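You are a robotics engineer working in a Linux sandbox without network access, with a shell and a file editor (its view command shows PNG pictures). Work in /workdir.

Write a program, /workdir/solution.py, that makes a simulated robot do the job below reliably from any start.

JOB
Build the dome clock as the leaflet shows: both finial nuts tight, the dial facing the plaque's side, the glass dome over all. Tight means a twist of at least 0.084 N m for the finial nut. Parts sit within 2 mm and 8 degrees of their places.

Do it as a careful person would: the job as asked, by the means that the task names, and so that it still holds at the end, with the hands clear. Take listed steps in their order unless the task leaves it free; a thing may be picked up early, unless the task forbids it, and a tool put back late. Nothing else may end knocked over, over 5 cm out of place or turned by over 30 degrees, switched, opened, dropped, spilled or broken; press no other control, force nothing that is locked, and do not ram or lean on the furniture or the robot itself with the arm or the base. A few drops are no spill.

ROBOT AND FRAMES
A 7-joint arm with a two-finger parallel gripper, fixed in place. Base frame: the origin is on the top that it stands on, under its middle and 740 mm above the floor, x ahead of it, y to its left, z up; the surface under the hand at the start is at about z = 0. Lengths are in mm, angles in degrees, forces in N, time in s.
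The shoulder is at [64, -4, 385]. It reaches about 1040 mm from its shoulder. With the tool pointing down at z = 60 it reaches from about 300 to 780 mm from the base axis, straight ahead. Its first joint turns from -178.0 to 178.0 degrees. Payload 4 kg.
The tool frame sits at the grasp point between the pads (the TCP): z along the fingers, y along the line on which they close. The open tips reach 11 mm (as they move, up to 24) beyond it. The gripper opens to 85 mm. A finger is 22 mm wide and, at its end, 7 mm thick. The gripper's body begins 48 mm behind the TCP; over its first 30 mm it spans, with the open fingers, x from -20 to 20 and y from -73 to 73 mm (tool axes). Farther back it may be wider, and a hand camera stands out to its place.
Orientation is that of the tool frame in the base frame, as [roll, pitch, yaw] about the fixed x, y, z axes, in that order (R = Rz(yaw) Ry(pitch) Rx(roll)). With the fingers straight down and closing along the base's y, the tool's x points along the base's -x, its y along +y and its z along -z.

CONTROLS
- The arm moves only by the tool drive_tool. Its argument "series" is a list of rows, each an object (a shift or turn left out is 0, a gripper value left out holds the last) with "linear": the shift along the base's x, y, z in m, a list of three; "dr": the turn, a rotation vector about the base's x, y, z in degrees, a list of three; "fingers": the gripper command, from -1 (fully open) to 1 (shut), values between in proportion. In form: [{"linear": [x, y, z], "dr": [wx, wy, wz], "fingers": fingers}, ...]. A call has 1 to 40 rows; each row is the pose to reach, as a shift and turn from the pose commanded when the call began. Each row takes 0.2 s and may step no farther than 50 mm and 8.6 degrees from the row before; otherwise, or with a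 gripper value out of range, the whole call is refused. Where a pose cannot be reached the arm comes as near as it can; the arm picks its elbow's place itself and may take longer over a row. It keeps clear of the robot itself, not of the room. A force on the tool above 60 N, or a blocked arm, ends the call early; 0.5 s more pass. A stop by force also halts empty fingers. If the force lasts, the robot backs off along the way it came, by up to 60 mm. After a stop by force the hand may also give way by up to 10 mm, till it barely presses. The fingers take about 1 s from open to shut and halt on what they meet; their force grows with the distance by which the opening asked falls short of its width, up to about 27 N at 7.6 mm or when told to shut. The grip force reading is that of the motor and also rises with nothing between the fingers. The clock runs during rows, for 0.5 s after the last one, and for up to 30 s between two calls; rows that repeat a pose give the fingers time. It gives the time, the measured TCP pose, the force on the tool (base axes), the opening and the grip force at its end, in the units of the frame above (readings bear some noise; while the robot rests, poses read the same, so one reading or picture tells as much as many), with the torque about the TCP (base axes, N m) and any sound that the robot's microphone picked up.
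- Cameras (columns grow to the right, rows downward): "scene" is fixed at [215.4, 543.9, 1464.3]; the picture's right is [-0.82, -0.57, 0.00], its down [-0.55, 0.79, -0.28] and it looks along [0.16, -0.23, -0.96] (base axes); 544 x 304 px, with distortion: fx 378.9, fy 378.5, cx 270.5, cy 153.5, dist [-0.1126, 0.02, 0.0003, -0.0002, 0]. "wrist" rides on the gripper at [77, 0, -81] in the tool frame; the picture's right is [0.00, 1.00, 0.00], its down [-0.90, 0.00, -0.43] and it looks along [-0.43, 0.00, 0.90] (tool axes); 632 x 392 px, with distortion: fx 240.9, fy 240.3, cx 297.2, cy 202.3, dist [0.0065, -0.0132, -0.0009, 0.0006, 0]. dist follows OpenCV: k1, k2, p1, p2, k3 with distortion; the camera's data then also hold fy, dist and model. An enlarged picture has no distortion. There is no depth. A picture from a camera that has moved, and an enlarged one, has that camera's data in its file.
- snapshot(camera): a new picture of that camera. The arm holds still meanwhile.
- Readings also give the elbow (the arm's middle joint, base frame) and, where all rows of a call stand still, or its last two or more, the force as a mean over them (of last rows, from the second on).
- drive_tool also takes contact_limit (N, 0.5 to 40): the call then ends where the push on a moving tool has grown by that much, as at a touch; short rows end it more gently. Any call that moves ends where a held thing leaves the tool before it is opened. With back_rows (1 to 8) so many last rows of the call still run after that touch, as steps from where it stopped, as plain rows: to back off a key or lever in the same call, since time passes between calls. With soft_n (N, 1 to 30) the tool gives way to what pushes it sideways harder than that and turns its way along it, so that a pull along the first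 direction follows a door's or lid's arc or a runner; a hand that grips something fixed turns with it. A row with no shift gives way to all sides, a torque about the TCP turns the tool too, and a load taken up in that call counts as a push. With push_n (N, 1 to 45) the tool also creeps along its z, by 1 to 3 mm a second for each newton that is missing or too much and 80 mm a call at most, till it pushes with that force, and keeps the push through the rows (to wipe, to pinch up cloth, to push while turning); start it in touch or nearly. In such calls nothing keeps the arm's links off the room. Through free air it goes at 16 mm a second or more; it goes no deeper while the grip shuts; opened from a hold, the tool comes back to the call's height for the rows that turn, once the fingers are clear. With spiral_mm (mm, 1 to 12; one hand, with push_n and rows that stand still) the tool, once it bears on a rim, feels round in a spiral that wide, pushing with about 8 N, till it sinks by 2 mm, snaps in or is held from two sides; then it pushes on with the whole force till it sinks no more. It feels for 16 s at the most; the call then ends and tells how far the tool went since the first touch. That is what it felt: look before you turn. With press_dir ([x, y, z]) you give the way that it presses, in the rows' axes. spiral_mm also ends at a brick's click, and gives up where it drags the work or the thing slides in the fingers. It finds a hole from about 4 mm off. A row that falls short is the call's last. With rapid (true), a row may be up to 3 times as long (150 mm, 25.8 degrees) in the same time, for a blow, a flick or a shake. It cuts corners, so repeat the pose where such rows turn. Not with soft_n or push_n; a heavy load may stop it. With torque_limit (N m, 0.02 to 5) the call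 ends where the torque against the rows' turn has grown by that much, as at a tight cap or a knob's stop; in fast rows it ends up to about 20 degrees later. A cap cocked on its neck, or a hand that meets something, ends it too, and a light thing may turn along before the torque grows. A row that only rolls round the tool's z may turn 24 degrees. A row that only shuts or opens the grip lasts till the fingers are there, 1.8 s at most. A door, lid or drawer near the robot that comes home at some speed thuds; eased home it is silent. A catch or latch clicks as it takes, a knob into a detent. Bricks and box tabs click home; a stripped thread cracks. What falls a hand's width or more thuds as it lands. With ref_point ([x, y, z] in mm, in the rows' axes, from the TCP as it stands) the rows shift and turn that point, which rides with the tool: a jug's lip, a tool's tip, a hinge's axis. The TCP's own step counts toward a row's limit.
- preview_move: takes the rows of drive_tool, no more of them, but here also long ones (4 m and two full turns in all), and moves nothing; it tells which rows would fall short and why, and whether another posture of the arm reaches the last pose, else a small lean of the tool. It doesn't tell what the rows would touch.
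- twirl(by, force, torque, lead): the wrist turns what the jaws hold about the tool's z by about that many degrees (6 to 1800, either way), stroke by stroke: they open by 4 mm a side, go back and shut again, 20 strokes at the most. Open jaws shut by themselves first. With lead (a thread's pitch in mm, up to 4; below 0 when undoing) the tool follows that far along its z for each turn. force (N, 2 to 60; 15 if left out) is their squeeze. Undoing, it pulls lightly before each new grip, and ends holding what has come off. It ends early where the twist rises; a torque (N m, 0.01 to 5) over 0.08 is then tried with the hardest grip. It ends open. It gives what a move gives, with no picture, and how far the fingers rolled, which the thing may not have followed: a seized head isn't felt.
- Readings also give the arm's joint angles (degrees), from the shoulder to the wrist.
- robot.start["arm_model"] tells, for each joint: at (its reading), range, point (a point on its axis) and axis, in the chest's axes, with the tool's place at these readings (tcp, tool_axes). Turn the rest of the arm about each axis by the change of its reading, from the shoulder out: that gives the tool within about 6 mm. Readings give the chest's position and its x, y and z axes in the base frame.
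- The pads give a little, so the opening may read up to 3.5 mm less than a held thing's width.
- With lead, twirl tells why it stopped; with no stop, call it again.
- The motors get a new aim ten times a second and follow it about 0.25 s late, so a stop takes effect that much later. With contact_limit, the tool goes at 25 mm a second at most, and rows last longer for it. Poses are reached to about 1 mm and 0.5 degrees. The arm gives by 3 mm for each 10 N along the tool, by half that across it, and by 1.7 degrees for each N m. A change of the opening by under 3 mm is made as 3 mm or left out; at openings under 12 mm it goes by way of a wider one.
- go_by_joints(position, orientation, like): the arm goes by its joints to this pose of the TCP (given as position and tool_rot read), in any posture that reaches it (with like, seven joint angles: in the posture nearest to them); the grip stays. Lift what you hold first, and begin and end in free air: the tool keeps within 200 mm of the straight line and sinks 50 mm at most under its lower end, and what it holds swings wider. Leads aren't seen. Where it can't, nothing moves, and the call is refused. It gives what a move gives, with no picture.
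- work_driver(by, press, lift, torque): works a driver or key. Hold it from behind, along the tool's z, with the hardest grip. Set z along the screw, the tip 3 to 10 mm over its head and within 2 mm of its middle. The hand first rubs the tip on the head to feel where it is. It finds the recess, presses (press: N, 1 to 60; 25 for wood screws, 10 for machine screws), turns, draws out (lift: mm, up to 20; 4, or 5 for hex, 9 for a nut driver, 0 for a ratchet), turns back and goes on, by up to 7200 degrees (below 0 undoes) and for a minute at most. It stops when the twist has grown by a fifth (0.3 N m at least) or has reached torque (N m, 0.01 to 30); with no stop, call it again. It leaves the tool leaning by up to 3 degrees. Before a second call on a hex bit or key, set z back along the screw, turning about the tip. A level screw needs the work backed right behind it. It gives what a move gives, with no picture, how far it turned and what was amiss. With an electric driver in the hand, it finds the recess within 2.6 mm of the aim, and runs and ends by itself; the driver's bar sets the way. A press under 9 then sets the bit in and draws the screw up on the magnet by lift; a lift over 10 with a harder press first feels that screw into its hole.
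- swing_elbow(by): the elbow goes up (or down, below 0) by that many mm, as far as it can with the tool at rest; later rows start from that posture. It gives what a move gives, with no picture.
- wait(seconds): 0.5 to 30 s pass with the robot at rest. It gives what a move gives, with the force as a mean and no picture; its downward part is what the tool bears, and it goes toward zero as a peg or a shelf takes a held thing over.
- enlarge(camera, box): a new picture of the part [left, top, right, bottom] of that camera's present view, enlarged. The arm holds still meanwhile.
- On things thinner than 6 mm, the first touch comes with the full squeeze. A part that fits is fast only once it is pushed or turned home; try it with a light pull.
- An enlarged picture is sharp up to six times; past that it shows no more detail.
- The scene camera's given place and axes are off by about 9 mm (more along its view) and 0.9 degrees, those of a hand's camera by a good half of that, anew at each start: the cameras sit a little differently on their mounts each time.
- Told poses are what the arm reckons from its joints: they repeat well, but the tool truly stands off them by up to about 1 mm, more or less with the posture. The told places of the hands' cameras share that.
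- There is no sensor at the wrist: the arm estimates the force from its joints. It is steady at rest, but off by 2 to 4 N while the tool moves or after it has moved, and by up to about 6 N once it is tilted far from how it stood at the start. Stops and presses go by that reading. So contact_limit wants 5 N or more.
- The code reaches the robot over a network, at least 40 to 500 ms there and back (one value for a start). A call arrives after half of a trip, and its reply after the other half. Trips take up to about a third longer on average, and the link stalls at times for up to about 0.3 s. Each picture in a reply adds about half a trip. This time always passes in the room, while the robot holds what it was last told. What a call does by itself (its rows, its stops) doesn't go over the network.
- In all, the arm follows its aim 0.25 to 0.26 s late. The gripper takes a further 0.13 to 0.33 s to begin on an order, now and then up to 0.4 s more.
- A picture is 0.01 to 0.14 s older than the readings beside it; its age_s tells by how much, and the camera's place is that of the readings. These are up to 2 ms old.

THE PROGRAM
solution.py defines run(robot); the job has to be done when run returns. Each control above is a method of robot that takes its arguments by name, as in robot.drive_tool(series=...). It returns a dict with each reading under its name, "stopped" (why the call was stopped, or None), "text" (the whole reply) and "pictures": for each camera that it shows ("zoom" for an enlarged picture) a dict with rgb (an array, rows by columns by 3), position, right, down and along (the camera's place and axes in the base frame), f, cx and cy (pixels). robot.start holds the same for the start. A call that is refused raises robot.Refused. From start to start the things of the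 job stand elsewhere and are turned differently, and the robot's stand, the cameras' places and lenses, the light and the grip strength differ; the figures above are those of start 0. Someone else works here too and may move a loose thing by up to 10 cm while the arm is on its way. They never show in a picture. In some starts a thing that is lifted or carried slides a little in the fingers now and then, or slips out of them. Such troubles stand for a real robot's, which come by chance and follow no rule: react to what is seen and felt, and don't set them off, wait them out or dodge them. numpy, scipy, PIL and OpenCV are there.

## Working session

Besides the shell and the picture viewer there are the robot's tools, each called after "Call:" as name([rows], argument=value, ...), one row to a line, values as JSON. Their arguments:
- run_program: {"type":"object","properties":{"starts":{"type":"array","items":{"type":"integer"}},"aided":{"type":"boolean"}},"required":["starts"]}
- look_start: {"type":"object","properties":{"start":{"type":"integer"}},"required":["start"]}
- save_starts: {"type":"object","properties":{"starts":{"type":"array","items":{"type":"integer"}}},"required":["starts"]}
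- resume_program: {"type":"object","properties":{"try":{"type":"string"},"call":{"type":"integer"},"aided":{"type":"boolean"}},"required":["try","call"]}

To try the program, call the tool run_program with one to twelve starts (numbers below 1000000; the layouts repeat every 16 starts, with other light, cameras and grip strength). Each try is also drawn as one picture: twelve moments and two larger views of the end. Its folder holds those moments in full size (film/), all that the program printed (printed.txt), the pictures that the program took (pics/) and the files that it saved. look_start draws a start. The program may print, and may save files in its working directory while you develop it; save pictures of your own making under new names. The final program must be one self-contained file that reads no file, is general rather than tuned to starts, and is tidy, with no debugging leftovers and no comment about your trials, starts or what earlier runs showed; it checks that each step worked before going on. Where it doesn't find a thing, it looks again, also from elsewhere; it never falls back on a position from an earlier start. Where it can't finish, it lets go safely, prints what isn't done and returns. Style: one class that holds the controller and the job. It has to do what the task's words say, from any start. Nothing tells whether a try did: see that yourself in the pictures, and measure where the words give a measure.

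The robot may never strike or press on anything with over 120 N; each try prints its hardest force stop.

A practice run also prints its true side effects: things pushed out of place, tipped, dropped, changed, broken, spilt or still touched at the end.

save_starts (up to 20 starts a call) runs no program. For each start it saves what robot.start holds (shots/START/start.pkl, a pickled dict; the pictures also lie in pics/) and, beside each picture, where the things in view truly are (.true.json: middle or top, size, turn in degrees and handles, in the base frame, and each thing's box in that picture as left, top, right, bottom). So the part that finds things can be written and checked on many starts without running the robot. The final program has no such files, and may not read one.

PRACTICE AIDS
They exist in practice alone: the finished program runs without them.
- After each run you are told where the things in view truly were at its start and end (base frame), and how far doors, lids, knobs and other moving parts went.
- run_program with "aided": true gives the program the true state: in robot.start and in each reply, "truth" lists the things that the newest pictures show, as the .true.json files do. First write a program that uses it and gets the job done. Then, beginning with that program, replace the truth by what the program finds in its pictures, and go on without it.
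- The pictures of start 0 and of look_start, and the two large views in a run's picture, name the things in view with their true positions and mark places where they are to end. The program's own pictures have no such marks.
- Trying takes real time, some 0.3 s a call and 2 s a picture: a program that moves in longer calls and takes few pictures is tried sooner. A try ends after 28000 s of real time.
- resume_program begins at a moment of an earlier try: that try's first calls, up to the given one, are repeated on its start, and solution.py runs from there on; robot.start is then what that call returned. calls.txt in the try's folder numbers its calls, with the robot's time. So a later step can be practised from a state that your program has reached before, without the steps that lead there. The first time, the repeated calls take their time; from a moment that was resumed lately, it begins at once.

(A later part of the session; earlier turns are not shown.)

```bash
cd /workdir && ls && wc -l dev/p*.py
```

```text
__pycache__
dev
dev_backup1
dev_backup2
dev_backup3
dev_backup4
pics
runs
shots
show_truth.py
solution.py
start0
   211 dev/p1.py
   231 dev/p2.py
   139 dev/p3.py
   237 dev/p4.py
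    74 dev/p4b.py
   509 dev/p5.py
   309 dev/p6.py
   191 dev/p7.py
   117 dev/patch.py
    27 dev/patch_stock.py
    13 dev/patch_survey.py
  2058 total
```

```bash
cd /workdir && cat dev/p1.py dev/p2.py
```

```text
"""Builds the dome clock of the leaflet with a 7-joint arm, a parallel gripper and a hand camera.

Every part has a small solid model. The models are fitted to the edges in enlarged pictures, on the
table, in the fingers and on the clock, and the same models keep the hand clear of its surroundings.
Lengths are in mm and angles in degrees; a pose is a 4 x 4 matrix in the robot's base frame.
"""
from functools import lru_cache
from itertools import combinations, product
from types import SimpleNamespace

import cv2
import numpy as np
import scipy.fft
from scipy import ndimage
from scipy.spatial import ConvexHull
from scipy.spatial.distance import cdist
from scipy.spatial.transform import Rotation

X, Y, Z = np.eye(3)


class Record(SimpleNamespace):
    """A bundle of named values that is equal only to itself."""

    __eq__, __hash__ = object.__eq__, object.__hash__


class Trouble(Exception):
    """A step did not go as planned."""


class NoWay(Trouble):
    """The arm has no clear way to a pose."""


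# ---------------------------------------------------------------------------------------- poses

def unit(v):
    return np.asarray(v, float) / max(np.linalg.norm(v), 1e-12)


def shift(*v):
    """The pose that only translates, by a vector or by three numbers."""
    T = np.eye(4)
    T[:3, 3] = np.ravel(v)
    return T


def turn(axis, degrees=None):
    """The pose that only rotates, about an axis or by a rotation vector in degrees."""
    T = np.eye(4)
    vector = np.radians(axis) if degrees is None else unit(axis) * np.radians(degrees)
    T[:3, :3] = cv2.Rodrigues(np.asarray(vector, float))[0]
    return T


def frame(x, z, origin=(0, 0, 0)):
    """The pose with this z axis and an x axis as near to the given one as can be."""
    T = shift(origin)
    z = unit(z)
    y = unit(np.cross(z, x))
    T[:3, :3] = np.column_stack([np.cross(y, z), y, z])
    return T


def swing(a, b):
    """The smallest rotation that takes direction a to direction b."""
    axis = np.cross(a, b)
    return turn(axis if np.linalg.norm(axis) > 1e-9 else np.cross(a, [0.6, 0.7, 0.4]), angle(a, b))


def inverse(T):
    U = np.eye(4)
    U[:3, :3] = T[:3, :3].T
    U[:3, 3] = -T[:3, :3].T @ T[:3, 3]
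    return U


def placed(T, origin):
    """T with its origin put elsewhere."""
    return shift(np.asarray(origin, float) - T[:3, 3]) @ T


def carry(T, points):
    return np.asarray(points, float) @ T[:3, :3].T + T[:3, 3]


def twist(A, B):
    """The rotation vector, in degrees, that turns pose A into pose B."""
    return Rotation.from_matrix(B[:3, :3] @ A[:3, :3].T).as_rotvec(degrees=True)


def angle(a, b):
    return np.degrees(np.arccos(np.clip(unit(a) @ unit(b), -1, 1)))


def bearing(v):
    return np.degrees(np.arctan2(v[1], v[0]))


def heading(degrees):
    return turn(Z, degrees)[:3, 0]


def wrap(degrees, period=360):
    return (degrees + period / 2) % period - period / 2


def pointing(towards, lean=0, origin=(0, 0, 0)):
    """The tool pointing down with its camera towards a bearing; a positive lean raises the camera."""
    return frame(heading(towards), -Z, origin) @ turn(Y, lean)


# --------------------------------------------------------------------------------- solid models

def lathe(*profile, at=np.eye(4), sides=36):
    """The corners of a convex solid of revolution with the profile (radius, height), ..."""
    a = np.arange(sides) * 2 * np.pi / sides
    grown = 1 + (np.pi / sides) ** 2 / 3
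    return carry(at, [(r * grown * np.cos(t), r * grown * np.sin(t), z) for r, z in profile for t in a])


def prism(outline, low, high, at=np.eye(4)):
    return carry(at, [(x, y, z) for x, y in outline for z in (low, high)])


def block(x0, x1, y0, y1, z0, z1, at=np.eye(4)):
    return prism([(x0, y0), (x1, y0), (x1, y1), (x0, y1)], z0, z1, at)


def bore(at, radius, bevel=0.0, owner=0):
    """The rims of a hole that opens along the z axis of a pose, as (start, end, normal, owner) edges."""
    a = np.arange(25) * 2 * np.pi / 24
    out = np.column_stack([np.cos(a), np.sin(a), 0 * a])
    rims = [(out * (radius + bevel), np.tile(Z, (25, 1)))]
    if bevel:
        rims.append((out * radius - Z * bevel, (Z - out) / np.sqrt(2)))
    return [(carry(at, p[:-1]), carry(at, p[1:]), n[:-1] @ at[:3, :3].T, owner) for p, n in rims]


def window(at, x, y):
    """The rim of a rectangular opening, given by half its sides, as edges like those of a bore."""
    corners = carry(at, [(x, y, 0), (-x, y, 0), (-x, -y, 0), (x, -y, 0)])
    return [(corners, np.roll(corners, 1, axis=0), np.tile(at[:3, 2], (4, 1)), 0)]


def model(solids, bores=(), glass=(), grain=2.5):
    """A model made of convex solids: their faces, their edges and points spread over their surface."""
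    hulls, edges, cloud = [], [], []
    for index, corners in enumerate([*solids, *glass]):
        hull = ConvexHull(corners)
        normals = hull.equations[:, :3]
        face, side = np.nonzero(hull.neighbors > np.arange(len(normals))[:, None])
        other = hull.neighbors[face, side]
        bend = np.sum(normals[face] * normals[other], axis=1)
        ends = [corners[hull.simplices[face, (side + k) % 3]] for k in (1, 2)]
        real = bend < 0.99999
        edges.append((ends[0][real], ends[1][real], normals[face][real], normals[other][real],
                      bend[real] < 0.95, np.full(real.sum(), index)))
        low, high = corners.min(axis=0), corners.max(axis=0)
        hulls.append(Record(corners=corners[hull.vertices], planes=np.unique(hull.equations.round(5), axis=0),
                            low=low, high=high, middle=(low + high) / 2, radius=np.linalg.norm(high - low) / 2,
                            opaque=index < len(solids)))
        triangles = corners[hull.simplices]
        steps = np.ceil(np.linalg.norm(triangles - np.roll(triangles, 1, axis=1), axis=2).max(axis=1) / grain)
        for n in np.unique(steps).astype(int):
            i, j = np.triu_indices(n + 1)
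            cloud.append((np.column_stack([i, j - i, n - j]) / n @ triangles[steps == n]).reshape(-1, 3))
    for a, b, normal, owner in (rim for hole in bores for rim in hole):
        edges.append((a, b, normal, normal, np.ones(len(a), bool), np.full(len(a), owner)))
    a, b, left, right, sharp, owner = (np.concatenate(column) for column in zip(*edges))
    corners = np.concatenate([hull.corners for hull in hulls])
    cloud = np.concatenate([corners, *cloud])
    cloud = cloud[np.unique(np.floor(cloud / grain) @ [1, 1e3, 1e6], return_index=True)[1]]
    middle = (corners.min(axis=0) + corners.max(axis=0)) / 2
    return Record(hulls=hulls, a=a, b=b, left=left, right=right, sharp=sharp, owner=owner, cloud=cloud,
                  corners=corners, middle=middle, radius=np.linalg.norm(corners - middle, axis=1).max())


def hidden(points, eye, shape, T=np.eye(4), margin=0.0, owner=None, glass=False):
    """Which of the points a model at pose T hides from the eye."""
    back = inverse(T)
    points, eye = carry(back, points), carry(back, eye)
    rays = eye - points
    covered = np.zeros(len(points), bool)
    length = np.sum(rays * rays, axis=1)

    def passing(body):
        along = np.clip(np.sum((body.middle - points) * rays, axis=1) / length, 0, 1)
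        return np.linalg.norm(points + rays * along[:, None] - body.middle, axis=1) < body.radius + 2 * max(margin, 0)

    for index, hull in enumerate(shape.hulls if passing(shape).any() else ()):
        near = passing(hull) & ~covered & (owner != index)
        if (hull.opaque or glass) and near.any():
            slope = rays[near] @ hull.planes[:, :3].T
            slope[np.abs(slope) < 1e-9] = 1e-9
            cut = (margin - points[near] @ hull.planes[:, :3].T - hull.planes[:, 3]) / slope
            enter = np.where(slope < 0, cut, 0).max(axis=1).clip(0, None)
            covered[near] = enter < np.where(slope > 0, cut, 1).min(axis=1).clip(None, 1)
    return covered


def touches(shape, T, cloud, margin, below):
    """Whether a model, at pose T or straight above it, comes within a margin of points not well below all of it."""
    corners = carry(T, shape.corners)
    low, high = corners.min(axis=0), corners.max(axis=0)
    near = cloud[cloud[:, 2] > low[2] - below]
    for axis in (0, 1):
        near = near[(near[:, axis] > low[axis] - 2 * margin) & (near[:, axis] < high[axis] + 2 * margin)]
    return len(near) > 0 and hidden(near, T[:3, 3] - 1e6 * Z, shape, T, margin, glass=True).any()


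# ---------------------------------------------------------------------------------------- things

ROD, PIN_CIRCLE, PLATE_TOP, BOARD_TOP = 39.05, 22.0, 19.5, 9.0
OVER, FACING = turn(X, 180), turn(X, 90)
SIDES = (1, -1)


class Kind:
    """A kind of thing. Its origin lies on its axis, where it sits on the part below it.

    period: the turn about its axis that leaves it unchanged; 0 if it is round.
    holds: where the pads take it, as (point, bearing of the closing axis, width, depths of the fingertips).
    rests: the attitudes in which to look for it, as (tilt, turn about its own axis).
    paint: for those of its solids that don't have its colour, how far they differ: 0 if uncertain, -1 if plainly.
    host, entry: the kind of part that guides it to its seat, and from how far above the seat.
    drops: from how high above its seat it may be let go.
    settles: the tilt from which it still comes to stand upright when it is let go.
    """

    def __init__(self, name, shape, period=0, holds=(), rests=((0, 0),), colour="brass", paint=(),
                 host=None, entry=0.0, drops=(0.7, 3), settles=5.0):
        self.name, self.shape, self.period, self.holds, self.rests = name, shape, period, holds, rests
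        self.colour, self.paint = colour, dict(paint)
        self.host, self.entry, self.drops, self.settles = host, entry, drops, settles

    def nearest(self, goal, T):
        """Of the poses that its symmetry makes equal to a goal, the one nearest to pose T."""
        spin = bearing((inverse(goal) @ swing(T[:3, 2], goal[:3, 2]) @ T)[:3, 0])
        return goal @ turn(Z, spin - wrap(spin, self.period) if self.period else spin)

    def variants(self, T):
        """Poses that its symmetry makes equal to pose T, among them those with a level y axis."""
        if not self.period:
            T = frame(Z if abs(T[2, 2]) < 0.999 else X, T[:3, 2], T[:3, 3])
        return [T @ turn(Z, spin) for spin in range(0, 360, self.period or 15)]


def tilts(*angles, spins=(0,)):
    return [(0, 0)] + [(tilt, spin) for tilt in angles for spin in spins]


def pin(radius, low, high, x=0.0, y=0.0, bevel=0.9):
    return lathe((radius, low), (radius, high - bevel), (radius - bevel, high), at=shift(x, y, 0), sides=20)


BASE = Kind("base", model(
    [lathe((64, 0), (64, 7), (58.1, 13.4), sides=72), lathe((49.3, 13.4), (49.3, 17.3), (47.75, 19.5), sides=72),
     pin(4, 19.5, 23.4), block(-17.1, 17.1, -65.7, -60, 0.6, 9)]
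    + [pin(2.5, 19.5, 98.7, s * ROD, bevel=1.2) for s in SIDES]), 360, paint={0: -0.5, 4: 0, 5: 0})
CUP = Kind("guard cup", model(
    [lathe((10, 0), (10, 5)), lathe((12, 5), (12, 11.6), (11, 12.8))],
    [bore(shift(0, 0, 12.8), 2.75, 1.3, 1), bore(OVER, 4.3, 0.8)]),
    holds=[(8.3 * Z, 90, 23.5, (4.5, 3, 2))], rests=tilts(25, 45, 68, 90, 115, 150, 180),
    host=BASE, entry=3.9, drops=[0.7], settles=35)
CARRIER = Kind("pendulum carrier", model(
    [lathe((1.7, 0), (2.5, 0.9), (2.5, 38)), lathe((7, 8), (7, 11.3), (5.5, 12.9)), pin(1.6, 51.8, 58, bevel=0.4),
     lathe((4.5, 37.8), (6.25, 39.3), (6.25, 50), (4.5, 51.8))]
    + [carry(turn(Z, a), solid) for a in (45, 135, 225, 315) for solid in (
        block(0, PIN_CIRCLE, -2.05, 2.05, 8.1, 10.4), pin(1.8, 10.6, 19.3, PIN_CIRCLE),
        lathe((4.95, 8), (4.95, 10.6), at=shift(PIN_CIRCLE, 0, 0), sides=24))]), 90,
    holds=[(44.5 * Z, spin, 12, (7, 4)) for spin in range(0, 90, 15)], rests=tilts(22, 45, 70, 90, 112, spins=(0, 45)),
    host=CUP, entry=8.0, settles=25)
BALL = Kind("pendulum ball", model(
    [lathe(*[(8.5 * np.sin(t), 7.5 - 8.5 * np.cos(t)) for t in np.linspace(0.49, 3.07, 18)])], [bore(OVER, 2.1, 0.8)]),
    holds=[(7.5 * Z, 90, 16, (4.5, 3, 2))], host=CARRIER, entry=8.7, drops=(2.5, 4), settles=10)
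PLINTH = Kind("column plinth", model(
    [lathe((7.25, 0), (8.8, 1.7), (8.8, 8.3), (7.25, 10))], [bore(shift(0, 0, 10), 2.8, 0.9), bore(OVER, 2.8, 0.9)]),
    holds=[(5 * Z, 90, 16.5, (3.3, 2, 1))], rests=tilts(25, 46, 68, 90),
    host=BASE, entry=79.2, drops=(0.7, 3, 6, 9), settles=35)
COLUMN = Kind("fluted column", model(
    [lathe((5.87, 0), (5.87, 55.9)), lathe((6.25, 2.8), (6.25, 53.1))], [bore(shift(0, 0, 55.9), 2.8), bore(OVER, 2.8)]),
    holds=[(45 * Z, 90, 12, (10, 3.5))], rests=tilts(75, 90), colour="ivory", host=BASE, entry=69.2, drops=(0.7, 3, 6, 9))
PLATFORM = Kind("platform", model(
    [prism([(s * (ROD + 8.05 * np.cos(t)), 8.05 * np.sin(t)) for s in SIDES for t in np.linspace(-1.31, 1.31, 11)]
           + [(s * 19.2, k * 13.05) for s in SIDES for k in SIDES], 0, 4)] + [pin(2, 4, 11.8, s * 12) for s in SIDES],
    [bore(shift(s * ROD, 0, 2) @ T @ shift(0, 0, 2), 2.75) for s in SIDES for T in (np.eye(4), OVER)]), 180,
    holds=[(2 * Z, 90, 26, (5, 0.5))], rests=tilts(15, spins=(0, 90)) + [(90, 90), (150, 90)],
    host=BASE, entry=13.2, drops=(0.7, 3, 6, 9), settles=60)
NUT = Kind("finial nut", model(
    [lathe((6.4, 0), (7.15, 0.8), (7.15, 10.3), (6.4, 11.1)), lathe((3, 11.1), (3, 13.3)),
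     lathe((3.4, 13.3), (5, 14.2), (4.5, 17.2), (0.3, 25.3))], [bore(OVER, 2.75, 0.9)]),
    holds=[(5.5 * Z, 90, 13.5, (3.8, 2.5, 1.5))], rests=tilts(65, 90, 115), host=PLATFORM, entry=9.2, settles=25)
MOVEMENT = Kind("movement", model(
    [block(-22, 22, -12, 12, 0, 50), lathe((26, 13.5), (26, 16.3), at=shift(0, 0, 28.2) @ FACING, sides=48)],
    [bore(shift(s * 10, 0, 50), 1.95) for s in SIDES] + [bore(shift(s * 12, 0, 0) @ OVER, 2.25) for s in SIDES]
    + [window(shift(s * 22, 0, 26) @ turn(Y, s * 90), 16, 10.4) for s in SIDES]
    + [bore(shift(0, -16.3, 28.2) @ FACING, 24.6, owner=1)]), 360,
    holds=[(46 * Z, side, 44, (13, 8)) for side in (0, 180)]
    + [(30 * Z - 2.15 * Y, side, 28.3, (7, 1)) for side in (90, 270)],
    rests=tilts(22, 68, 88, 110, spins=(0, 90, 180, 270)) + [(180, 0)], paint={1: -0.3},
    host=PLATFORM, entry=7.8, settles=15)
CREST = Kind("crest", model(
    [prism([(s * x, z) for s in SIDES for x, z in ((17, 0), (17, 4.8), (6.3, 12.5))], -2.05, 2.05, FACING),
     lathe((6.5, -1.98), (6.5, 1.98), at=shift(0, 0, 13) @ FACING)]
    + [lathe((5.05, -1.98), (5.05, 1.98), at=shift(s * 14, 0, 5) @ FACING) for s in SIDES]
    + [lathe((0.9, -6), (1.65, -5.2), (1.65, 0), at=shift(s * 10, 0, 0), sides=16) for s in SIDES],
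    [bore(shift(x, 0, z) @ turn(X, s * 90) @ shift(0, 0, 2.1), r) for s in SIDES
     for x, z, r in ((0, 13, 3), (14, 5, 2), (-14, 5, 2))]), 180,
    holds=[(11 * Z, 90, 4, (5,)), (5 * Z, 0, 38, (3.5, 0.5))], rests=[(0, 0), (90, 90), (70, 90), (110, 90)],
    host=MOVEMENT, entry=6.0, drops=(0.7, 3, 3.9, 4.6), settles=0)
DOME = Kind("glass dome", model(
    [lathe((5.7, 154), (5.7, 163.5)), lathe((9.6, 163.5), (10.9, 164.8), (10.9, 174.4), (8, 177.8))],
    glass=[lathe((51, 2.7), *[(51 * np.cos(t), 107 + 49 * np.sin(t)) for t in np.linspace(0, 1.45, 9)], sides=48),
           lathe((53.4, 0), (53.4, 2.7), sides=48)], grain=5),
    holds=[(169.5 * Z, 90, 21.5, (7,))], host=BASE, entry=146.0)
LEFT_BOARD = Kind("pendulum board", model(
    [block(-94.5, 94.5, -114.5, 114.5, 0, BOARD_TOP), pin(8, 9, 21, 47, -14.5), pin(3.7, 9, 12, 64.8, -84.5)]
    + [solid for x in (-69.3, -19.3) for solid in [pin(2.3, 9, 16, x, 26)] + [
        part for y in (-34.5, -84.5) for part in (pin(4.5, 9, 15, x, y), pin(1.7, 15, 22, x, y))]], grain=3.5), 360)
RIGHT_BOARD = Kind("movement board", model(
    [block(-74.5, 74.5, -114.5, 114.5, 0, BOARD_TOP)] + [pin(2.2, 9, 16, x, -89) for x in (-45.5, 4.5)]
    + [block(x - 3, x + 3, -38, -22, 9, 19) for x in (-27, 25)] + [pin(4, 9, 20, x, 29.7) for x in (33.3, 53.3)],
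    grain=3.5), 360)
LEAFLET = Kind("leaflet", model(
    [prism([(0, 0), (0, 3.3), (151, 266), (193, 0)], -212, 212, frame(Y, X))], grain=7), 360)
STAND = Kind("stand", model(
    [lathe((111, 0), (111, 70)), block(-95, 122, -134, 217, 66, 101), lathe((36, 100), (36, 700), at=shift(-50, 165, 0)),
     lathe((46, 100), (46, 440), at=shift(60, 0, 0))], grain=6))
HOLDERS = [(LEFT_BOARD, COLUMN, shift(-45.7, 85.5, 9)), (LEFT_BOARD, COLUMN, shift(29.3, 85.5, 9)),
           (RIGHT_BOARD, PLATFORM, shift(-0.9, -29.8, 19)), (RIGHT_BOARD, CREST, shift(43.3, 29.7, 20.1))]
PEDESTAL = np.array([47, -14.5, 21 - BOARD_TOP])  # the widest post of the pendulum board, and its height
BOARDS = (LEFT_BOARD, RIGHT_BOARD)
STEPS = ([(CUP, shift(0, 0, 19.5)), (CARRIER, shift(0, 0, 24.7))]
         + [(BALL, turn(Z, a) @ shift(PIN_CIRCLE, 0, 35.3)) for a in (45, 225, 135, 315)]
         + [(part, shift(s * ROD, 0, z)) for part, z in ((PLINTH, 19.5), (COLUMN, 29.5)) for s in SIDES]
         + [(PLATFORM, shift(0, 0, 85.5))] + [(NUT, shift(s * ROD, 0, 89.5)) for s in SIDES]
         + [(MOVEMENT, shift(0, 0, 89.5)), (CREST, shift(0, 0, 139.5)), (DOME, shift(0, 0, 13.7))])


# --------------------------------------------------------------------------------- hand and arm

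SHOULDER = np.array([60.0, 0.0, 384.8])
UPPER_ARM, FOREARM, WRIST = 420.8, 314.3, 309.5
RANGES = np.array([160, 116, 90, 144, 150, 110, 163])
MAST = 86.0  # beyond this angle of the first joint the upper arm nears the mast on the robot's stand


def fingertip(gap):
    """How far the fingertips reach beyond the TCP at an opening."""
    return np.sqrt(57.5 ** 2 - (gap / 2 - 5.7) ** 2) - 33


@lru_cache(None)
def hand(gap, whole=True):
    """The gripper in the tool frame, whole or only as far as its own camera sees it."""
    y, z = gap / 2, fingertip(gap)
    side = frame(Y, X)
    links = [([(y, z), (y + 7.5, z), (y + 7.5, z - 37.5), (y, z - 37.5)], 11),
             ([(y + 7, z - 7), (y + 13, z - 7), (y + 19, z - 35), (y + 7, z - 35)], 9),
             ([(y, z - 40), (y + 8, z - 36), (y + 17, z - 38), (y + 17, z - 50), (y + 1, z - 56)], 15),
             ([(y + 16, z - 41), (y + 31, z - 43), (y + 34, z - 52), (y / 5 + 63, z - 92), (30, -88)], 13),
             ([(y * 0.8 + 1, z * 0.75 - 51), (y * 0.8 + 14, z * 0.75 - 51), (24, -80), (5, -80)], 20)]
    solids = [prism([(s * a, b) for a, b in outline], -half, half, side) for outline, half in links for s in (1, -1)]
    solids.append(block(-20, 20, -40, 40, -80, -50))
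    if whole:
        solids += [lathe((36, -74), (46, -105), (48, -355), sides=12), block(56, 108, -24, 24, -114, -70),
                   block(0, 77, -49, 49, -192, -130), block(-64, 0, -26, 26, -143, -103)]
    return model(solids, grain=50)


TIPS = model([prism([(s * x, z) for s in SIDES for x, z in ((10.9, -26.4), (10.9, 7.4), (8.4, 10.9))], k * a, k * b, FACING)
              for k in SIDES for a, b in ((42.6, 44.1), (44.1, 49.2))], grain=50)  # of the wide open fingers


def excess(q):
    """By how much joint angles go beyond each of the limits within which the arm moves with ease."""
    return np.r_[np.abs(q) - RANGES, q[0] - MAST, 15 - q[3]]


def posture(T, near):
    """Joint angles, well within their ranges, that put the tool at a pose, and how awkward they are.

    There are none for a pose from which the wrist could not rise past the shoulder.
    """
    wrist = T[:3, 3] - WRIST * T[:3, 2] - SHOULDER
    span = np.linalg.norm(wrist)
    best = None, np.inf
    if span > 726 or np.linalg.norm(np.maximum(wrist, [-np.inf, -np.inf, 0])) < 262:
        return best
    elbow = np.degrees(np.arccos((span ** 2 - UPPER_ARM ** 2 - FOREARM ** 2) / (2 * UPPER_ARM * FOREARM)))
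    for swivel in (0, 15, -15, 30, -30, 45, -45):
        bent = turn(Z, -swivel) @ turn(Y, elbow)
        v = UPPER_ARM * Z + FOREARM * bent[:3, 2]
        out = wrist[0] ** 2 + wrist[1] ** 2 - v[1] ** 2
        if out < 40 ** 2 or abs(swivel) > best[1]:
            continue
        first = bearing(wrist) - bearing([out ** 0.5, v[1]])
        second = bearing([wrist[2], out ** 0.5]) - bearing([v[2], v[0]])
        rest = (turn(Z, first) @ turn(Y, second) @ bent)[:3, :3].T @ T[:3, :3] * [-1, -1, 1]
        a, b = bearing(rest[:, 2]), angle(rest[:, 2], Z)
        c = bearing(((turn(Z, a) @ turn(Y, b))[:3, :3].T @ rest)[:, 0])
        for fifth, sixth, seventh in ((-a, b, -c), (180 - a, -b, 180 - c)):
            q = wrap(np.array([first, second, swivel, elbow, fifth, sixth, seventh]))
            cost = abs(swivel) + 0.3 * abs(q[4]) + max(0, 12 - abs(q[5])) + 0.05 * np.abs(q - near).sum()
            if cost < best[1] and excess(q).max() < 0:
                best = q, cost
    return best[0], best[1] + 3 * max(0, elbow - 128)


def limbs(q):
    """The elbow's and the wrist's places and the tool's pose at some joint angles."""
    elbow = shift(SHOULDER) @ turn(Z, q[0]) @ turn(Y, q[1]) @ turn(Z, -q[2]) @ shift(Z * UPPER_ARM)
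    wrist = elbow @ turn(Y, q[3]) @ turn(Z, -q[4]) @ shift(Z * FOREARM)
    return elbow[:3, 3], wrist[:3, 3], wrist @ turn(Y, q[5]) @ turn(Z, 180 - q[6]) @ shift(Z * WRIST)


def nudged(q, T):
    """Joint angles near to q that come close to a pose near to theirs."""
    for _ in range(3):
        here = limbs(q)[2]
        gaps = [np.r_[U[:3, 3] - here[:3, 3], 5 * twist(here, U)] for U in [T] + [limbs(q + e)[2] for e in np.eye(7)]]
        q = q + np.linalg.lstsq(np.vstack([np.transpose(gaps[1:]), 0.5 * np.eye(7)]), np.r_[gaps[0], np.zeros(7)])[0]
    return q


def legs(start, end):
    """The joint angles that part a move into legs which are short and hardly sag."""
    for count in range(int(np.abs(end - start).max() / 70) + 1, 10):
        joints = np.linspace(start, end, 2 * count + 1)
        heights = np.array([limbs(q)[2][2, 3] for q in joints])
        if np.all(heights[1::2] > np.minimum(heights[:-1:2], heights[2::2]) - 30):
            break
    return joints[2::2]


def passes(elbow, wrist, cloud):
    """Whether the forearm stays clear of a cloud of points, leaving out those on the robot's own stand."""
    points = cloud[(cloud[:, 2] > min(elbow[2], wrist[2]) - 60) & (np.hypot(cloud[:, 0], cloud[:, 1]) > 220)] - wrist
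    along = np.clip(points @ unit(elbow - wrist), 0, FOREARM)
    return not np.any(np.linalg.norm(points - along[:, None] * unit(elbow - wrist), axis=1) < 60)
```

```bash
cd /workdir && cat dev/p3.py dev/p4.py
```

```text
# --------------------------------------------------------------------------------------- vision

def project(view, points):
    """The pixels and depths at which a view shows points."""
    local = (np.asarray(points, float) - view.pose[:3, 3]) @ view.pose[:3, :3]
    depth = np.maximum(local[..., 2], 1e-3)
    return local[..., :2] * (view.f / depth)[..., None] + view.centre, depth


def rays(view, pixels):
    flat = (np.asarray(pixels, float) - view.centre) / view.f
    return np.concatenate([flat, np.ones(flat.shape[:-1] + (1,))], axis=-1) @ view.pose[:3, :3].T


def inside(view, pixels, border=2):
    size = np.array(view.rgb.shape[1::-1])
    return np.all((pixels >= border) & (pixels < size - 1 - border), axis=-1)


def sample(image, pixels):
    """An image's values at an array of pixels with two leading axes."""
    return cv2.remap(image, pixels.astype(np.float32), None, cv2.INTER_LINEAR, borderMode=cv2.BORDER_REPLICATE)


@lru_cache(18)
def blurred(view, blur):
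    mix = np.array([[0.2, 0.25, 0.15], [0.0, 0.9, -0.9], [0.7, -0.7, 0.0]], np.float32)
    return cv2.GaussianBlur(cv2.transform(view.rgb.astype(np.float32), mix), (0, 0), max(blur, 0.7))


def channels(view, blur):
    """Brightness and two colour differences of a view, smoothed by about so many pixels."""
    return blurred(view, round(2 * max(blur, 0.5) ** 0.5) ** 2 / 4)


def outline(shape, T, view, blockers=(), count=200):
    """Points on those edges of a model that a view can show, with the edges' directions, in the model's frame."""
    eye = carry(inverse(T), view.pose[:3, 3])
    sight = eye - shape.a
    sight /= np.linalg.norm(sight, axis=1, keepdims=True)
    left, right = np.sum(sight * shape.left, axis=1), np.sum(sight * shape.right, axis=1)
    shown = np.nonzero((left * right < 0) | (shape.sharp & (np.minimum(left, right) > 0.05)))[0]
    span = shape.b[shown] - shape.a[shown]
    length = np.linalg.norm(np.cross(span, sight[shown]), axis=1) + 1e-9
    total = np.cumsum(length)
    spacing = total[-1] / count / 12
    marks = (np.arange(12 * count) + 0.5) * spacing
    edge = np.searchsorted(total, marks)
    points = shape.b[shown[edge]] - span[edge] * ((total[edge] - marks) / length[edge])[:, None]
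    framed = np.nonzero(inside(view, project(view, carry(T, points))[0], 4))[0]
    stride = max(1, round(len(framed) / count))
    points, edge = points[framed[::stride]], edge[framed[::stride]]
    keep = ~hidden(points, eye, shape, margin=-0.04, owner=shape.owner[shown[edge]])
    world = carry(T, points)
    for other, at, margin in list(blockers) + view.blockers:
        if keep.any():
            keep[keep] = ~hidden(world[keep], view.pose[:3, 3], other, at, margin)
    along = span[edge][keep]
    return points[keep], along / np.linalg.norm(along, axis=1, keepdims=True), stride * spacing


def edge_geometry(view, T, points, along):
    """Pixels, depths and the unit normals in the picture of edge points."""
    pixels, depth = project(view, carry(T, points))
    tangent = project(view, carry(T, points + 0.05 * along))[0] - pixels
    tangent /= np.linalg.norm(tangent, axis=1, keepdims=True) + 1e-12
    return pixels, depth, tangent[:, ::-1] * [1, -1]


def find_edges(view, pixels, normal, reach):
    """For each pixel the offset along its normal, within about reach pixels, to the likeliest edge, and its strength."""
    step = max(0.7, reach / 5)
    image = channels(view, 0.8 * step)
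    offsets = np.arange(-11, 12) * step
    line = pixels[:, None] + normal[:, None] * offsets[:, None]
    tangent = (normal[:, ::-1] * [1, -1] * 1.6 * step)[:, None]
    profile = sum(sample(image, line + k * tangent) for k in (-1, 0, 1)) / 3
    slope = np.linalg.norm(profile[:, 2:] - profile[:, :-2], axis=2) / (profile[:, 1:-1, 0] + 25)
    centre, before, after = slope[:, 1:-1], slope[:, :-2], slope[:, 2:]
    offsets = offsets[2:-2]
    strength = centre ** 2 / (centre ** 2 + 0.07 ** 2) * ((centre >= before) & (centre > after))
    best = np.argmax(strength * np.sqrt(np.sqrt(centre)) * np.exp(-0.5 * (offsets / reach) ** 2), axis=1)
    rows = np.arange(len(best))
    a, b, c = before[rows, best], centre[rows, best], after[rows, best]
    fraction = np.clip(0.5 * (c - a) / np.maximum(2 * b - a - c, 1e-6), -0.5, 0.5)
    return offsets[best] + fraction * step, strength[rows, best]


def fit(shape, T, views, others=(), reaches=(1.2, 0.7, 0.35, 0.2), slack=(20, 20, 20, 60, 60, 60),
        prior=None, count=200, axes=np.eye(3)):
    """Moves a model until its edges lie on the edges in the views, each of which may be a little out of place.

    slack is how far the pose may plausibly differ from the prior, along and about the three given axes.
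    Returns the pose, the share of the model's edges that the views confirm, and the length confirmed.
    """
    prior = T if prior is None else prior
    both = np.kron(np.eye(2), axes)
    stiffness = both / np.square(np.asarray(slack, float)) @ both.T
    firmness = np.eye(3) / (0.25 if len(views) > 1 else 0.001) ** 2
    offsets = np.zeros((len(views), 3))
    for reach in reaches:
        edges = []
        for view, offset in zip(views, offsets):
            points, along, spacing = outline(shape, T, view, others, count)
            if len(points) >= 6:
                pixels, depth, normal = edge_geometry(view, shift(offset) @ T, points, along)
                grain = depth.mean() / view.f
                away, strength = find_edges(view, pixels, normal, max(reach / grain, 1.0))
                edges.append(Record(view=view, offset=offset, points=points, targets=pixels + normal * away[:, None],
                                    normal=normal, strength=strength, grain=grain, spacing=spacing))
        if not edges:
            return T, 0.0, 0.0
        for narrowing in (1.0, 0.7, 0.5, 0.4):
            middle = carry(T, shape.middle)
            hessian = stiffness.copy()
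            gradient = stiffness @ np.r_[carry(prior, shape.middle) - middle, twist(T, prior)]
            for e in edges:
                world = carry(T, e.points)
                pixels, depth = project(e.view, world + e.offset)
                miss = np.sum((e.targets - pixels) * e.normal, axis=1) * depth / e.view.f
                slant = np.sum(e.normal * (pixels - e.view.centre), axis=1) / e.view.f
                push = np.column_stack([e.normal, -slant]) @ e.view.pose[:3, :3].T
                jacobian = np.hstack([push, np.radians(np.cross(world - middle, push))])
                width = max(reach * narrowing, 0.5 * e.grain)
                weight = e.strength / (1 + (miss / width) ** 2) ** 2 * 40 / count / (0.08 + 0.3 * e.grain) ** 2
                e.hessian = jacobian.T @ (jacobian * weight[:, None])
                e.gradient = jacobian.T @ ((miss + push @ e.offset) * weight)
                e.give = np.linalg.inv(e.hessian[:3, :3] + firmness)
                e.hits = np.sum(e.strength * np.exp(-0.5 * (miss / (0.07 + 0.5 * e.grain)) ** 2))
                hessian += e.hessian - e.hessian[:, :3] @ e.give @ e.hessian[:3]
                gradient += e.gradient - e.hessian[:, :3] @ e.give @ e.gradient[:3]
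            step = np.linalg.solve(hessian, gradient)
            T = shift(middle + step[:3]) @ turn(step[3:]) @ shift(-middle) @ T
            for e in edges:
                e.offset[:] = e.give @ (e.gradient - e.hessian @ step)[:3]
    share = sum(e.hits for e in edges) / sum(len(e.points) for e in edges)
    return T, share, sum(e.hits * e.spacing for e in edges) / len(views)



# -------------------------------------------------------------------------------- finding things

CHANCE = 0.12


def camera_pose(shot):
    T = shift(shot["position"])
    T[:3, :3] = Rotation.from_matrix(np.column_stack([shot["right"], shot["down"], shot["along"]])).as_matrix()
    return T


def grid(x0, x1, y0, y1, step, z=0.0, at=np.eye(4)):
    """Points in rows and columns on a level plane."""
    x, y = np.meshgrid(np.arange(x0, x1, step), np.arange(y0, y1, step))
    return carry(at, np.stack([x, y, np.full(x.shape, z)], axis=-1))


def shades(view):
    """The logarithms of a view's red, green and blue."""
    return np.log(cv2.GaussianBlur(view.rgb.astype(np.float32), (0, 0), 0.7) + 10)


@lru_cache(6)
def evidence(view, colour, wood):
    """1 where a view has a colour and -1 where it has not, judged against the shades of the boards' wood."""
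    r, g, b = (shade - level for shade, level in zip(cv2.split(shades(view)), wood))
    glare = np.clip(g + wood[1] - 5.42, 0, 1) * 6
    cues = {"brass": g - b + 0.4 * (g - r) + glare - 0.15, "paper": np.minimum(b - 0.1, b - r - 0.2), "wood": 0.25 + r - g}
    if colour == "ivory":  # paler than wood and warmer than the mat, but so is the sheen on the table
        window = min(int(22 * view.f / view.pose[2, 3]), 127) * 2 + 1
        around = cv2.medianBlur(np.clip(100 * (b - r + 1), 0, 255).astype(np.uint8), window) / np.float32(100) - 1
        cues[colour] = 2 * np.min([0.19 - np.abs(b - r - 0.29), np.abs(b - r - around) - 0.08, b + 0.6], axis=0)
    return np.clip(cues[colour] / 0.1, -1, 1)


def open_sight(view, others=()):
    """The pixels of a view that neither the fingers nor those of some other things that have a margin cover."""
    mask = np.ones(view.rgb.shape[:2], np.uint8)
    for shape, T, margin in view.blockers + list(others):
        middle, depth = project(view, carry(T, shape.middle))
        for hull in shape.hulls:
            if hull.opaque and margin > 0 and (depth < 2 * shape.radius or inside(view, middle, -2 * shape.radius * view.f / depth)):
                pixels, depths = project(view, carry(T, hull.corners))
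                if depths.max() > 5:
                    polygon = cv2.convexHull(np.clip(pixels, -20000, 20000).round().astype(np.int32))
                    cv2.fillConvexPoly(mask, polygon, 0)
                    cv2.polylines(mask, [polygon], True, 0, int(2 * margin * view.f / max(depths.mean(), 60)) + 2)
    return mask


def flatten(view, image, points, mask):
    """The values of an image of a view at a grid of points, and where a mask lets the view show these points."""
    pixels, depth = project(view, points)
    shown = inside(view, pixels) & (depth > 30)
    pixels = np.clip(pixels, -10, 10000)
    return sample(image, pixels), shown & (sample(mask, pixels) > 0)


def consensus(views, colour, wood, points, others=()):
    """How well the views agree that each point of a grid has a colour, from -1 to 1."""
    total, weights = np.zeros((2, *points.shape[:2]), np.float32)
    for view in views:
        value, shown = flatten(view, evidence(view, colour, wood), points, open_sight(view, others))
        total += value * shown
        weights += shown
    return (total - 0.5) / (weights + 0.5)


def find_mat(views):
    """The pose of the green work mat, with x along it and y away from the robot, and the shades of the wooden boards on it."""
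    points = grid(-300, 1100, -700, 1000, 5.0)
    layers = [flatten(view, cv2.GaussianBlur(shades(view), (0, 0), 1.2), points, open_sight(view)) for view in views]
    green = np.max([np.where(shown, np.minimum(s[..., 1] - s[..., 0], 2 * (s[..., 1] - s[..., 2]) + 0.25), -1)
                    for s, shown in layers], axis=0)
    mask = (green > np.sort(green, axis=None)[-1000] - 0.12).astype(np.uint8)
    mask = cv2.morphologyEx(mask, cv2.MORPH_OPEN, np.ones((4, 4), np.uint8))
    if not mask.any():
        raise Trouble("the work mat is not in sight")
    centre, size, direction = cv2.minAreaRect(points[mask > 0][:, :2].astype(np.float32))
    mat = shift(*centre, 0) @ turn(Z, direction + 90 * (size[0] < size[1]))
    mat = mat @ turn(Z, 180 * (mat[:3, 1] @ mat[:3, 3] < 0))
    boards = (mask == 0) & np.all(np.abs(carry(inverse(mat), points)) < [300, 110, 1], axis=-1)
    return mat, tuple(np.median(np.concatenate([s[shown & boards] for s, shown in layers[1:]]), axis=0))


def on_level(poses, sights, height=0.0):
    """Where sight lines, each given in its own camera's frame, meet a level plane."""
    lines = np.einsum("nij,nj->ni", poses[:, :3, :3], sights)
    return poses[:, :2, 3] + lines[:, :2] * ((height - poses[:, 2, 3]) / lines[:, 2])[:, None]


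def landmarks(views):
    """Spots that two views from different places both show, as the told poses and the sight lines of both."""
    sift = cv2.SIFT_create(1000, contrastThreshold=0.01, enable_precise_upscale=True)
    marks, pairs = [], []
    for view in views:
        points, looks = sift.detectAndCompute(cv2.cvtColor(view.rgb, cv2.COLOR_RGB2GRAY), open_sight(view))
        if len(points) > 20:
            sights = rays(view, [point.pt for point in points]) @ view.pose[:3, :3]
            poses = np.tile(view.told, (len(points), 1, 1))
            marks.append(Record(looks=looks, sights=sights, poses=poses, places=on_level(poses, sights)))
    for a, b in combinations(marks, 2):
        near = (cdist(a.places, b.places) < 35).astype(np.uint8)
        if np.abs(a.poses[0] - b.poses[0]).max() > 5 and near.sum() > 500:
            choices = [m for m in cv2.BFMatcher().knnMatch(a.looks, b.looks, 2, near) if len(m) == 2]
            sure = [(m.queryIdx, m.trainIdx) for m, rival in choices if m.distance < min(0.7 * rival.distance, 250)]
            if len(sure) > 5:
                i, j = np.transpose(sure)
                pairs.append((a.poses[i], a.sights[i], b.poses[j], b.sights[j]))
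    if not pairs:
        raise Trouble("the hand camera could not be calibrated")
    return [np.concatenate(column) for column in zip(*pairs)]


def calibrate(views):
    """Finds how the hand camera really sits, from the grain of the table and the boards seen from several places.

    Returns the correction of the camera's told pose and the places at which the table was recognised.
    """
    poses, sights, other_poses, other_sights = landmarks(views)

    def gaps(error, height):
        correction = shift(error[:3]) @ turn(error[3:])
        return on_level(poses @ correction, sights, height) - on_level(other_poses @ correction, other_sights, height)

    def settle(error, widths, heights):
        for width in widths:
            misses = np.linalg.norm([gaps(error, height) for height in heights], axis=2)
            height, weight = np.take(heights, misses.argmin(axis=0)), 1 / (1 + (misses.min(axis=0) / width) ** 2)
            miss, *others = ((gaps(error + e, height) * weight[:, None]).ravel() for e in 0.01 * np.eye(7, 6, -1))
            error = error - np.linalg.lstsq(np.transpose(others - miss) / 0.01, miss)[0]
        return np.sum(weight ** 2), error

    rough = settle(np.zeros(6), np.geomspace(12, 0.8, 12), [0.0])[1]
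    up = np.r_[poses[0, 2, :3], 0, 0, 0]
    error = max((settle(rough + up * rise, np.geomspace(1.5, 0.5, 8), [0.0, BOARD_TOP]) for rise in (0, 4.5, 9)),
                key=lambda result: result[0])[1]
    correction = shift(error[:3]) @ turn(error[3:])
    return correction, on_level(poses @ correction, sights)[np.linalg.norm(gaps(error, 0.0), axis=1) < 0.6]


def best_views(views, place, others=(), most=7):
    """The sharpest views that show a place, each from another side."""
    chosen = []
    for view in sorted(views, key=lambda view: project(view, place)[1] / view.f):
        eye = view.pose[:3, 3]
        if (inside(view, project(view, place)[0], 8) and all(angle(eye - place, v.pose[:3, 3] - place) > 6 for v in chosen)
                and not any(hidden(place[None], eye, shape, T)[0] for shape, T, _ in view.blockers + list(others))):
            chosen.append(view)
    return chosen[:most]


def patches(scores, points, distance, band, headings):
    """The likeliest poses, best first, of a patch in a map. distance tells how far outside of it a point lies."""
    step = np.linalg.norm(points[0, 1] - points[0, 0])
    along = bearing(points[0, 1] - points[0, 0])
    reach = 230 // step * step
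    matches = []
    for yaw in headings:
        around = grid(-reach, reach + 1, -reach, reach + 1, step, at=turn(Z, -yaw))
        outside = distance(around[..., 0], around[..., 1])
        stencil = np.select([outside < -band, outside < 0, outside < band], [0.1, 1, -1]).astype(np.float32)
        matches.append(cv2.filter2D(scores, -1, stencil, borderType=cv2.BORDER_CONSTANT))
    match, poses = np.max(matches, axis=0), []
    for _ in range(3):
        best = np.unravel_index(match.argmax(), match.shape)
        poses.append(shift(points[best] * [1, 1, 0]) @ turn(Z, along + headings[np.argmax([m[best] for m in matches])]))
        match[np.linalg.norm(points - points[best], axis=-1) < 30] = -np.inf
    return poses


def attitudes(kind, tilt, spin):
    """A kind of thing at a tilt in all headings, with its middle over the origin and its lowest point level with it."""
    for yaw in np.arange(0, 360 if tilt % 180 else max(kind.period, 1), 24 if kind.shape.radius < 20 else 12):
        T = turn(Z, yaw) @ turn(Y, tilt) @ turn(Z, spin)
        yield shift(-carry(T, kind.shape.middle) * [1, 1, 0] - Z * carry(T, kind.shape.corners)[:, 2].min()) @ T


def silhouettes(kind, spot, views, masks, wood):
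    """The poses near a spot on its support in which a kind of thing would explain most of its colour, with that area."""
    size, step, height = 96, kind.shape.radius / 22, spot[2] + 7
    points = grid(*np.array([-size, size - 1] * 2) * step / 2, step, 7, shift(spot))
    maps = scipy.fft.rfft2([np.multiply(*flatten(view, evidence(view, kind.colour, wood), points, mask))
                            for view, mask in zip(views, masks)])
    moves = np.stack(np.meshgrid(*[np.fft.fftfreq(size, 1 / size) * step] * 2), axis=-1)
    too_far = np.linalg.norm(moves, axis=-1) > 6 + 0.55 * kind.shape.radius

    def match(T):
        stencils = np.zeros((len(views), size, size), np.float32)
        hulls = [(carry(T, hull.corners), kind.paint.get(i, 1)) for i, hull in enumerate(kind.shape.hulls)]
        for stencil, view in zip(stencils, views):
            eye = view.pose[:3, 3]
            for corners, paint in sorted(hulls, key=lambda hull: -np.linalg.norm(hull[0].mean(axis=0) - eye)):
                flat = eye + (corners - eye) * ((height - eye[2]) / (corners[:, 2:] - eye[2]))
                polygon = cv2.convexHull(((flat - points[0, 0])[:, :2] * 8 / step).astype(np.int32))
                cv2.fillConvexPoly(stencil, polygon, paint, shift=3)
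        areas = scipy.fft.irfft2(np.sum(maps * scipy.fft.rfft2(stencils).conj(), axis=0)) * step ** 2 / len(views)
        best = np.unravel_index(np.where(too_far, -np.inf, areas).argmax(), areas.shape)
        return areas[best], shift(*moves[best], 0) @ T

    found = []
    for rest in kind.rests:
        matches = [match(shift(spot) @ T) for T in attitudes(kind, *rest)]
        areas = np.array([area for area, _ in matches])
        peaks = np.nonzero((areas >= np.roll(areas, 1)) & (areas >= np.roll(areas, -1)))[0]
        found += [matches[i] for i in peaks[np.argsort(-areas[peaks])[:2]]]
    return found


def recognise(kinds, spots, views, others, wood):
    """Which of some kinds of thing is near one of the spots, as (kind, pose, share of its edges seen), or None."""
    masks = [open_sight(view, others) for view in views]
    guesses = [(area, kind, T) for kind in kinds for spot in spots
               for area, T in silhouettes(kind, spot, views, masks, wood)]
    most = max(area for area, _, _ in guesses)
    dice = np.random.default_rng(0)

    def judge(kind, T):
        slack = (6, 6, 0.2, 0.1, 0.1, 20) if abs(T[2, 2]) > 0.9998 else (6, 6, 3, 20, 20, 20)
        T, share, length = fit(kind.shape, T, views, others, np.geomspace(1 + kind.shape.radius / 12, 0.3, 5), slack, count=120)
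        return Record(merit=length * (1 - CHANCE / max(share, 0.01)), kind=kind, pose=T, share=share)

    def varied(result, change):
        middle = shift(result.kind.shape.hulls[0].middle)
        return max(result, judge(result.kind, result.pose @ middle @ change @ inverse(middle)), key=lambda r: r.merit)

    results = [judge(kind, T) for area, kind, T in guesses if area > max(0.7 * most, 30)]
    for _ in range(6 if results else 0):
        results = sorted(results, key=lambda r: -r.merit)[:6]
        for axis in (X, Y, Z):
            results[0] = varied(results[0], turn(axis, 180))
        if results[0].share > 0.55:
            break
        results = [varied(r, shift(dice.normal(0, r.kind.shape.radius / 20, 3)) @ turn(dice.normal(0, 7, 3))) for r in results]
    return max(results, key=lambda r: r.merit, default=None)
```

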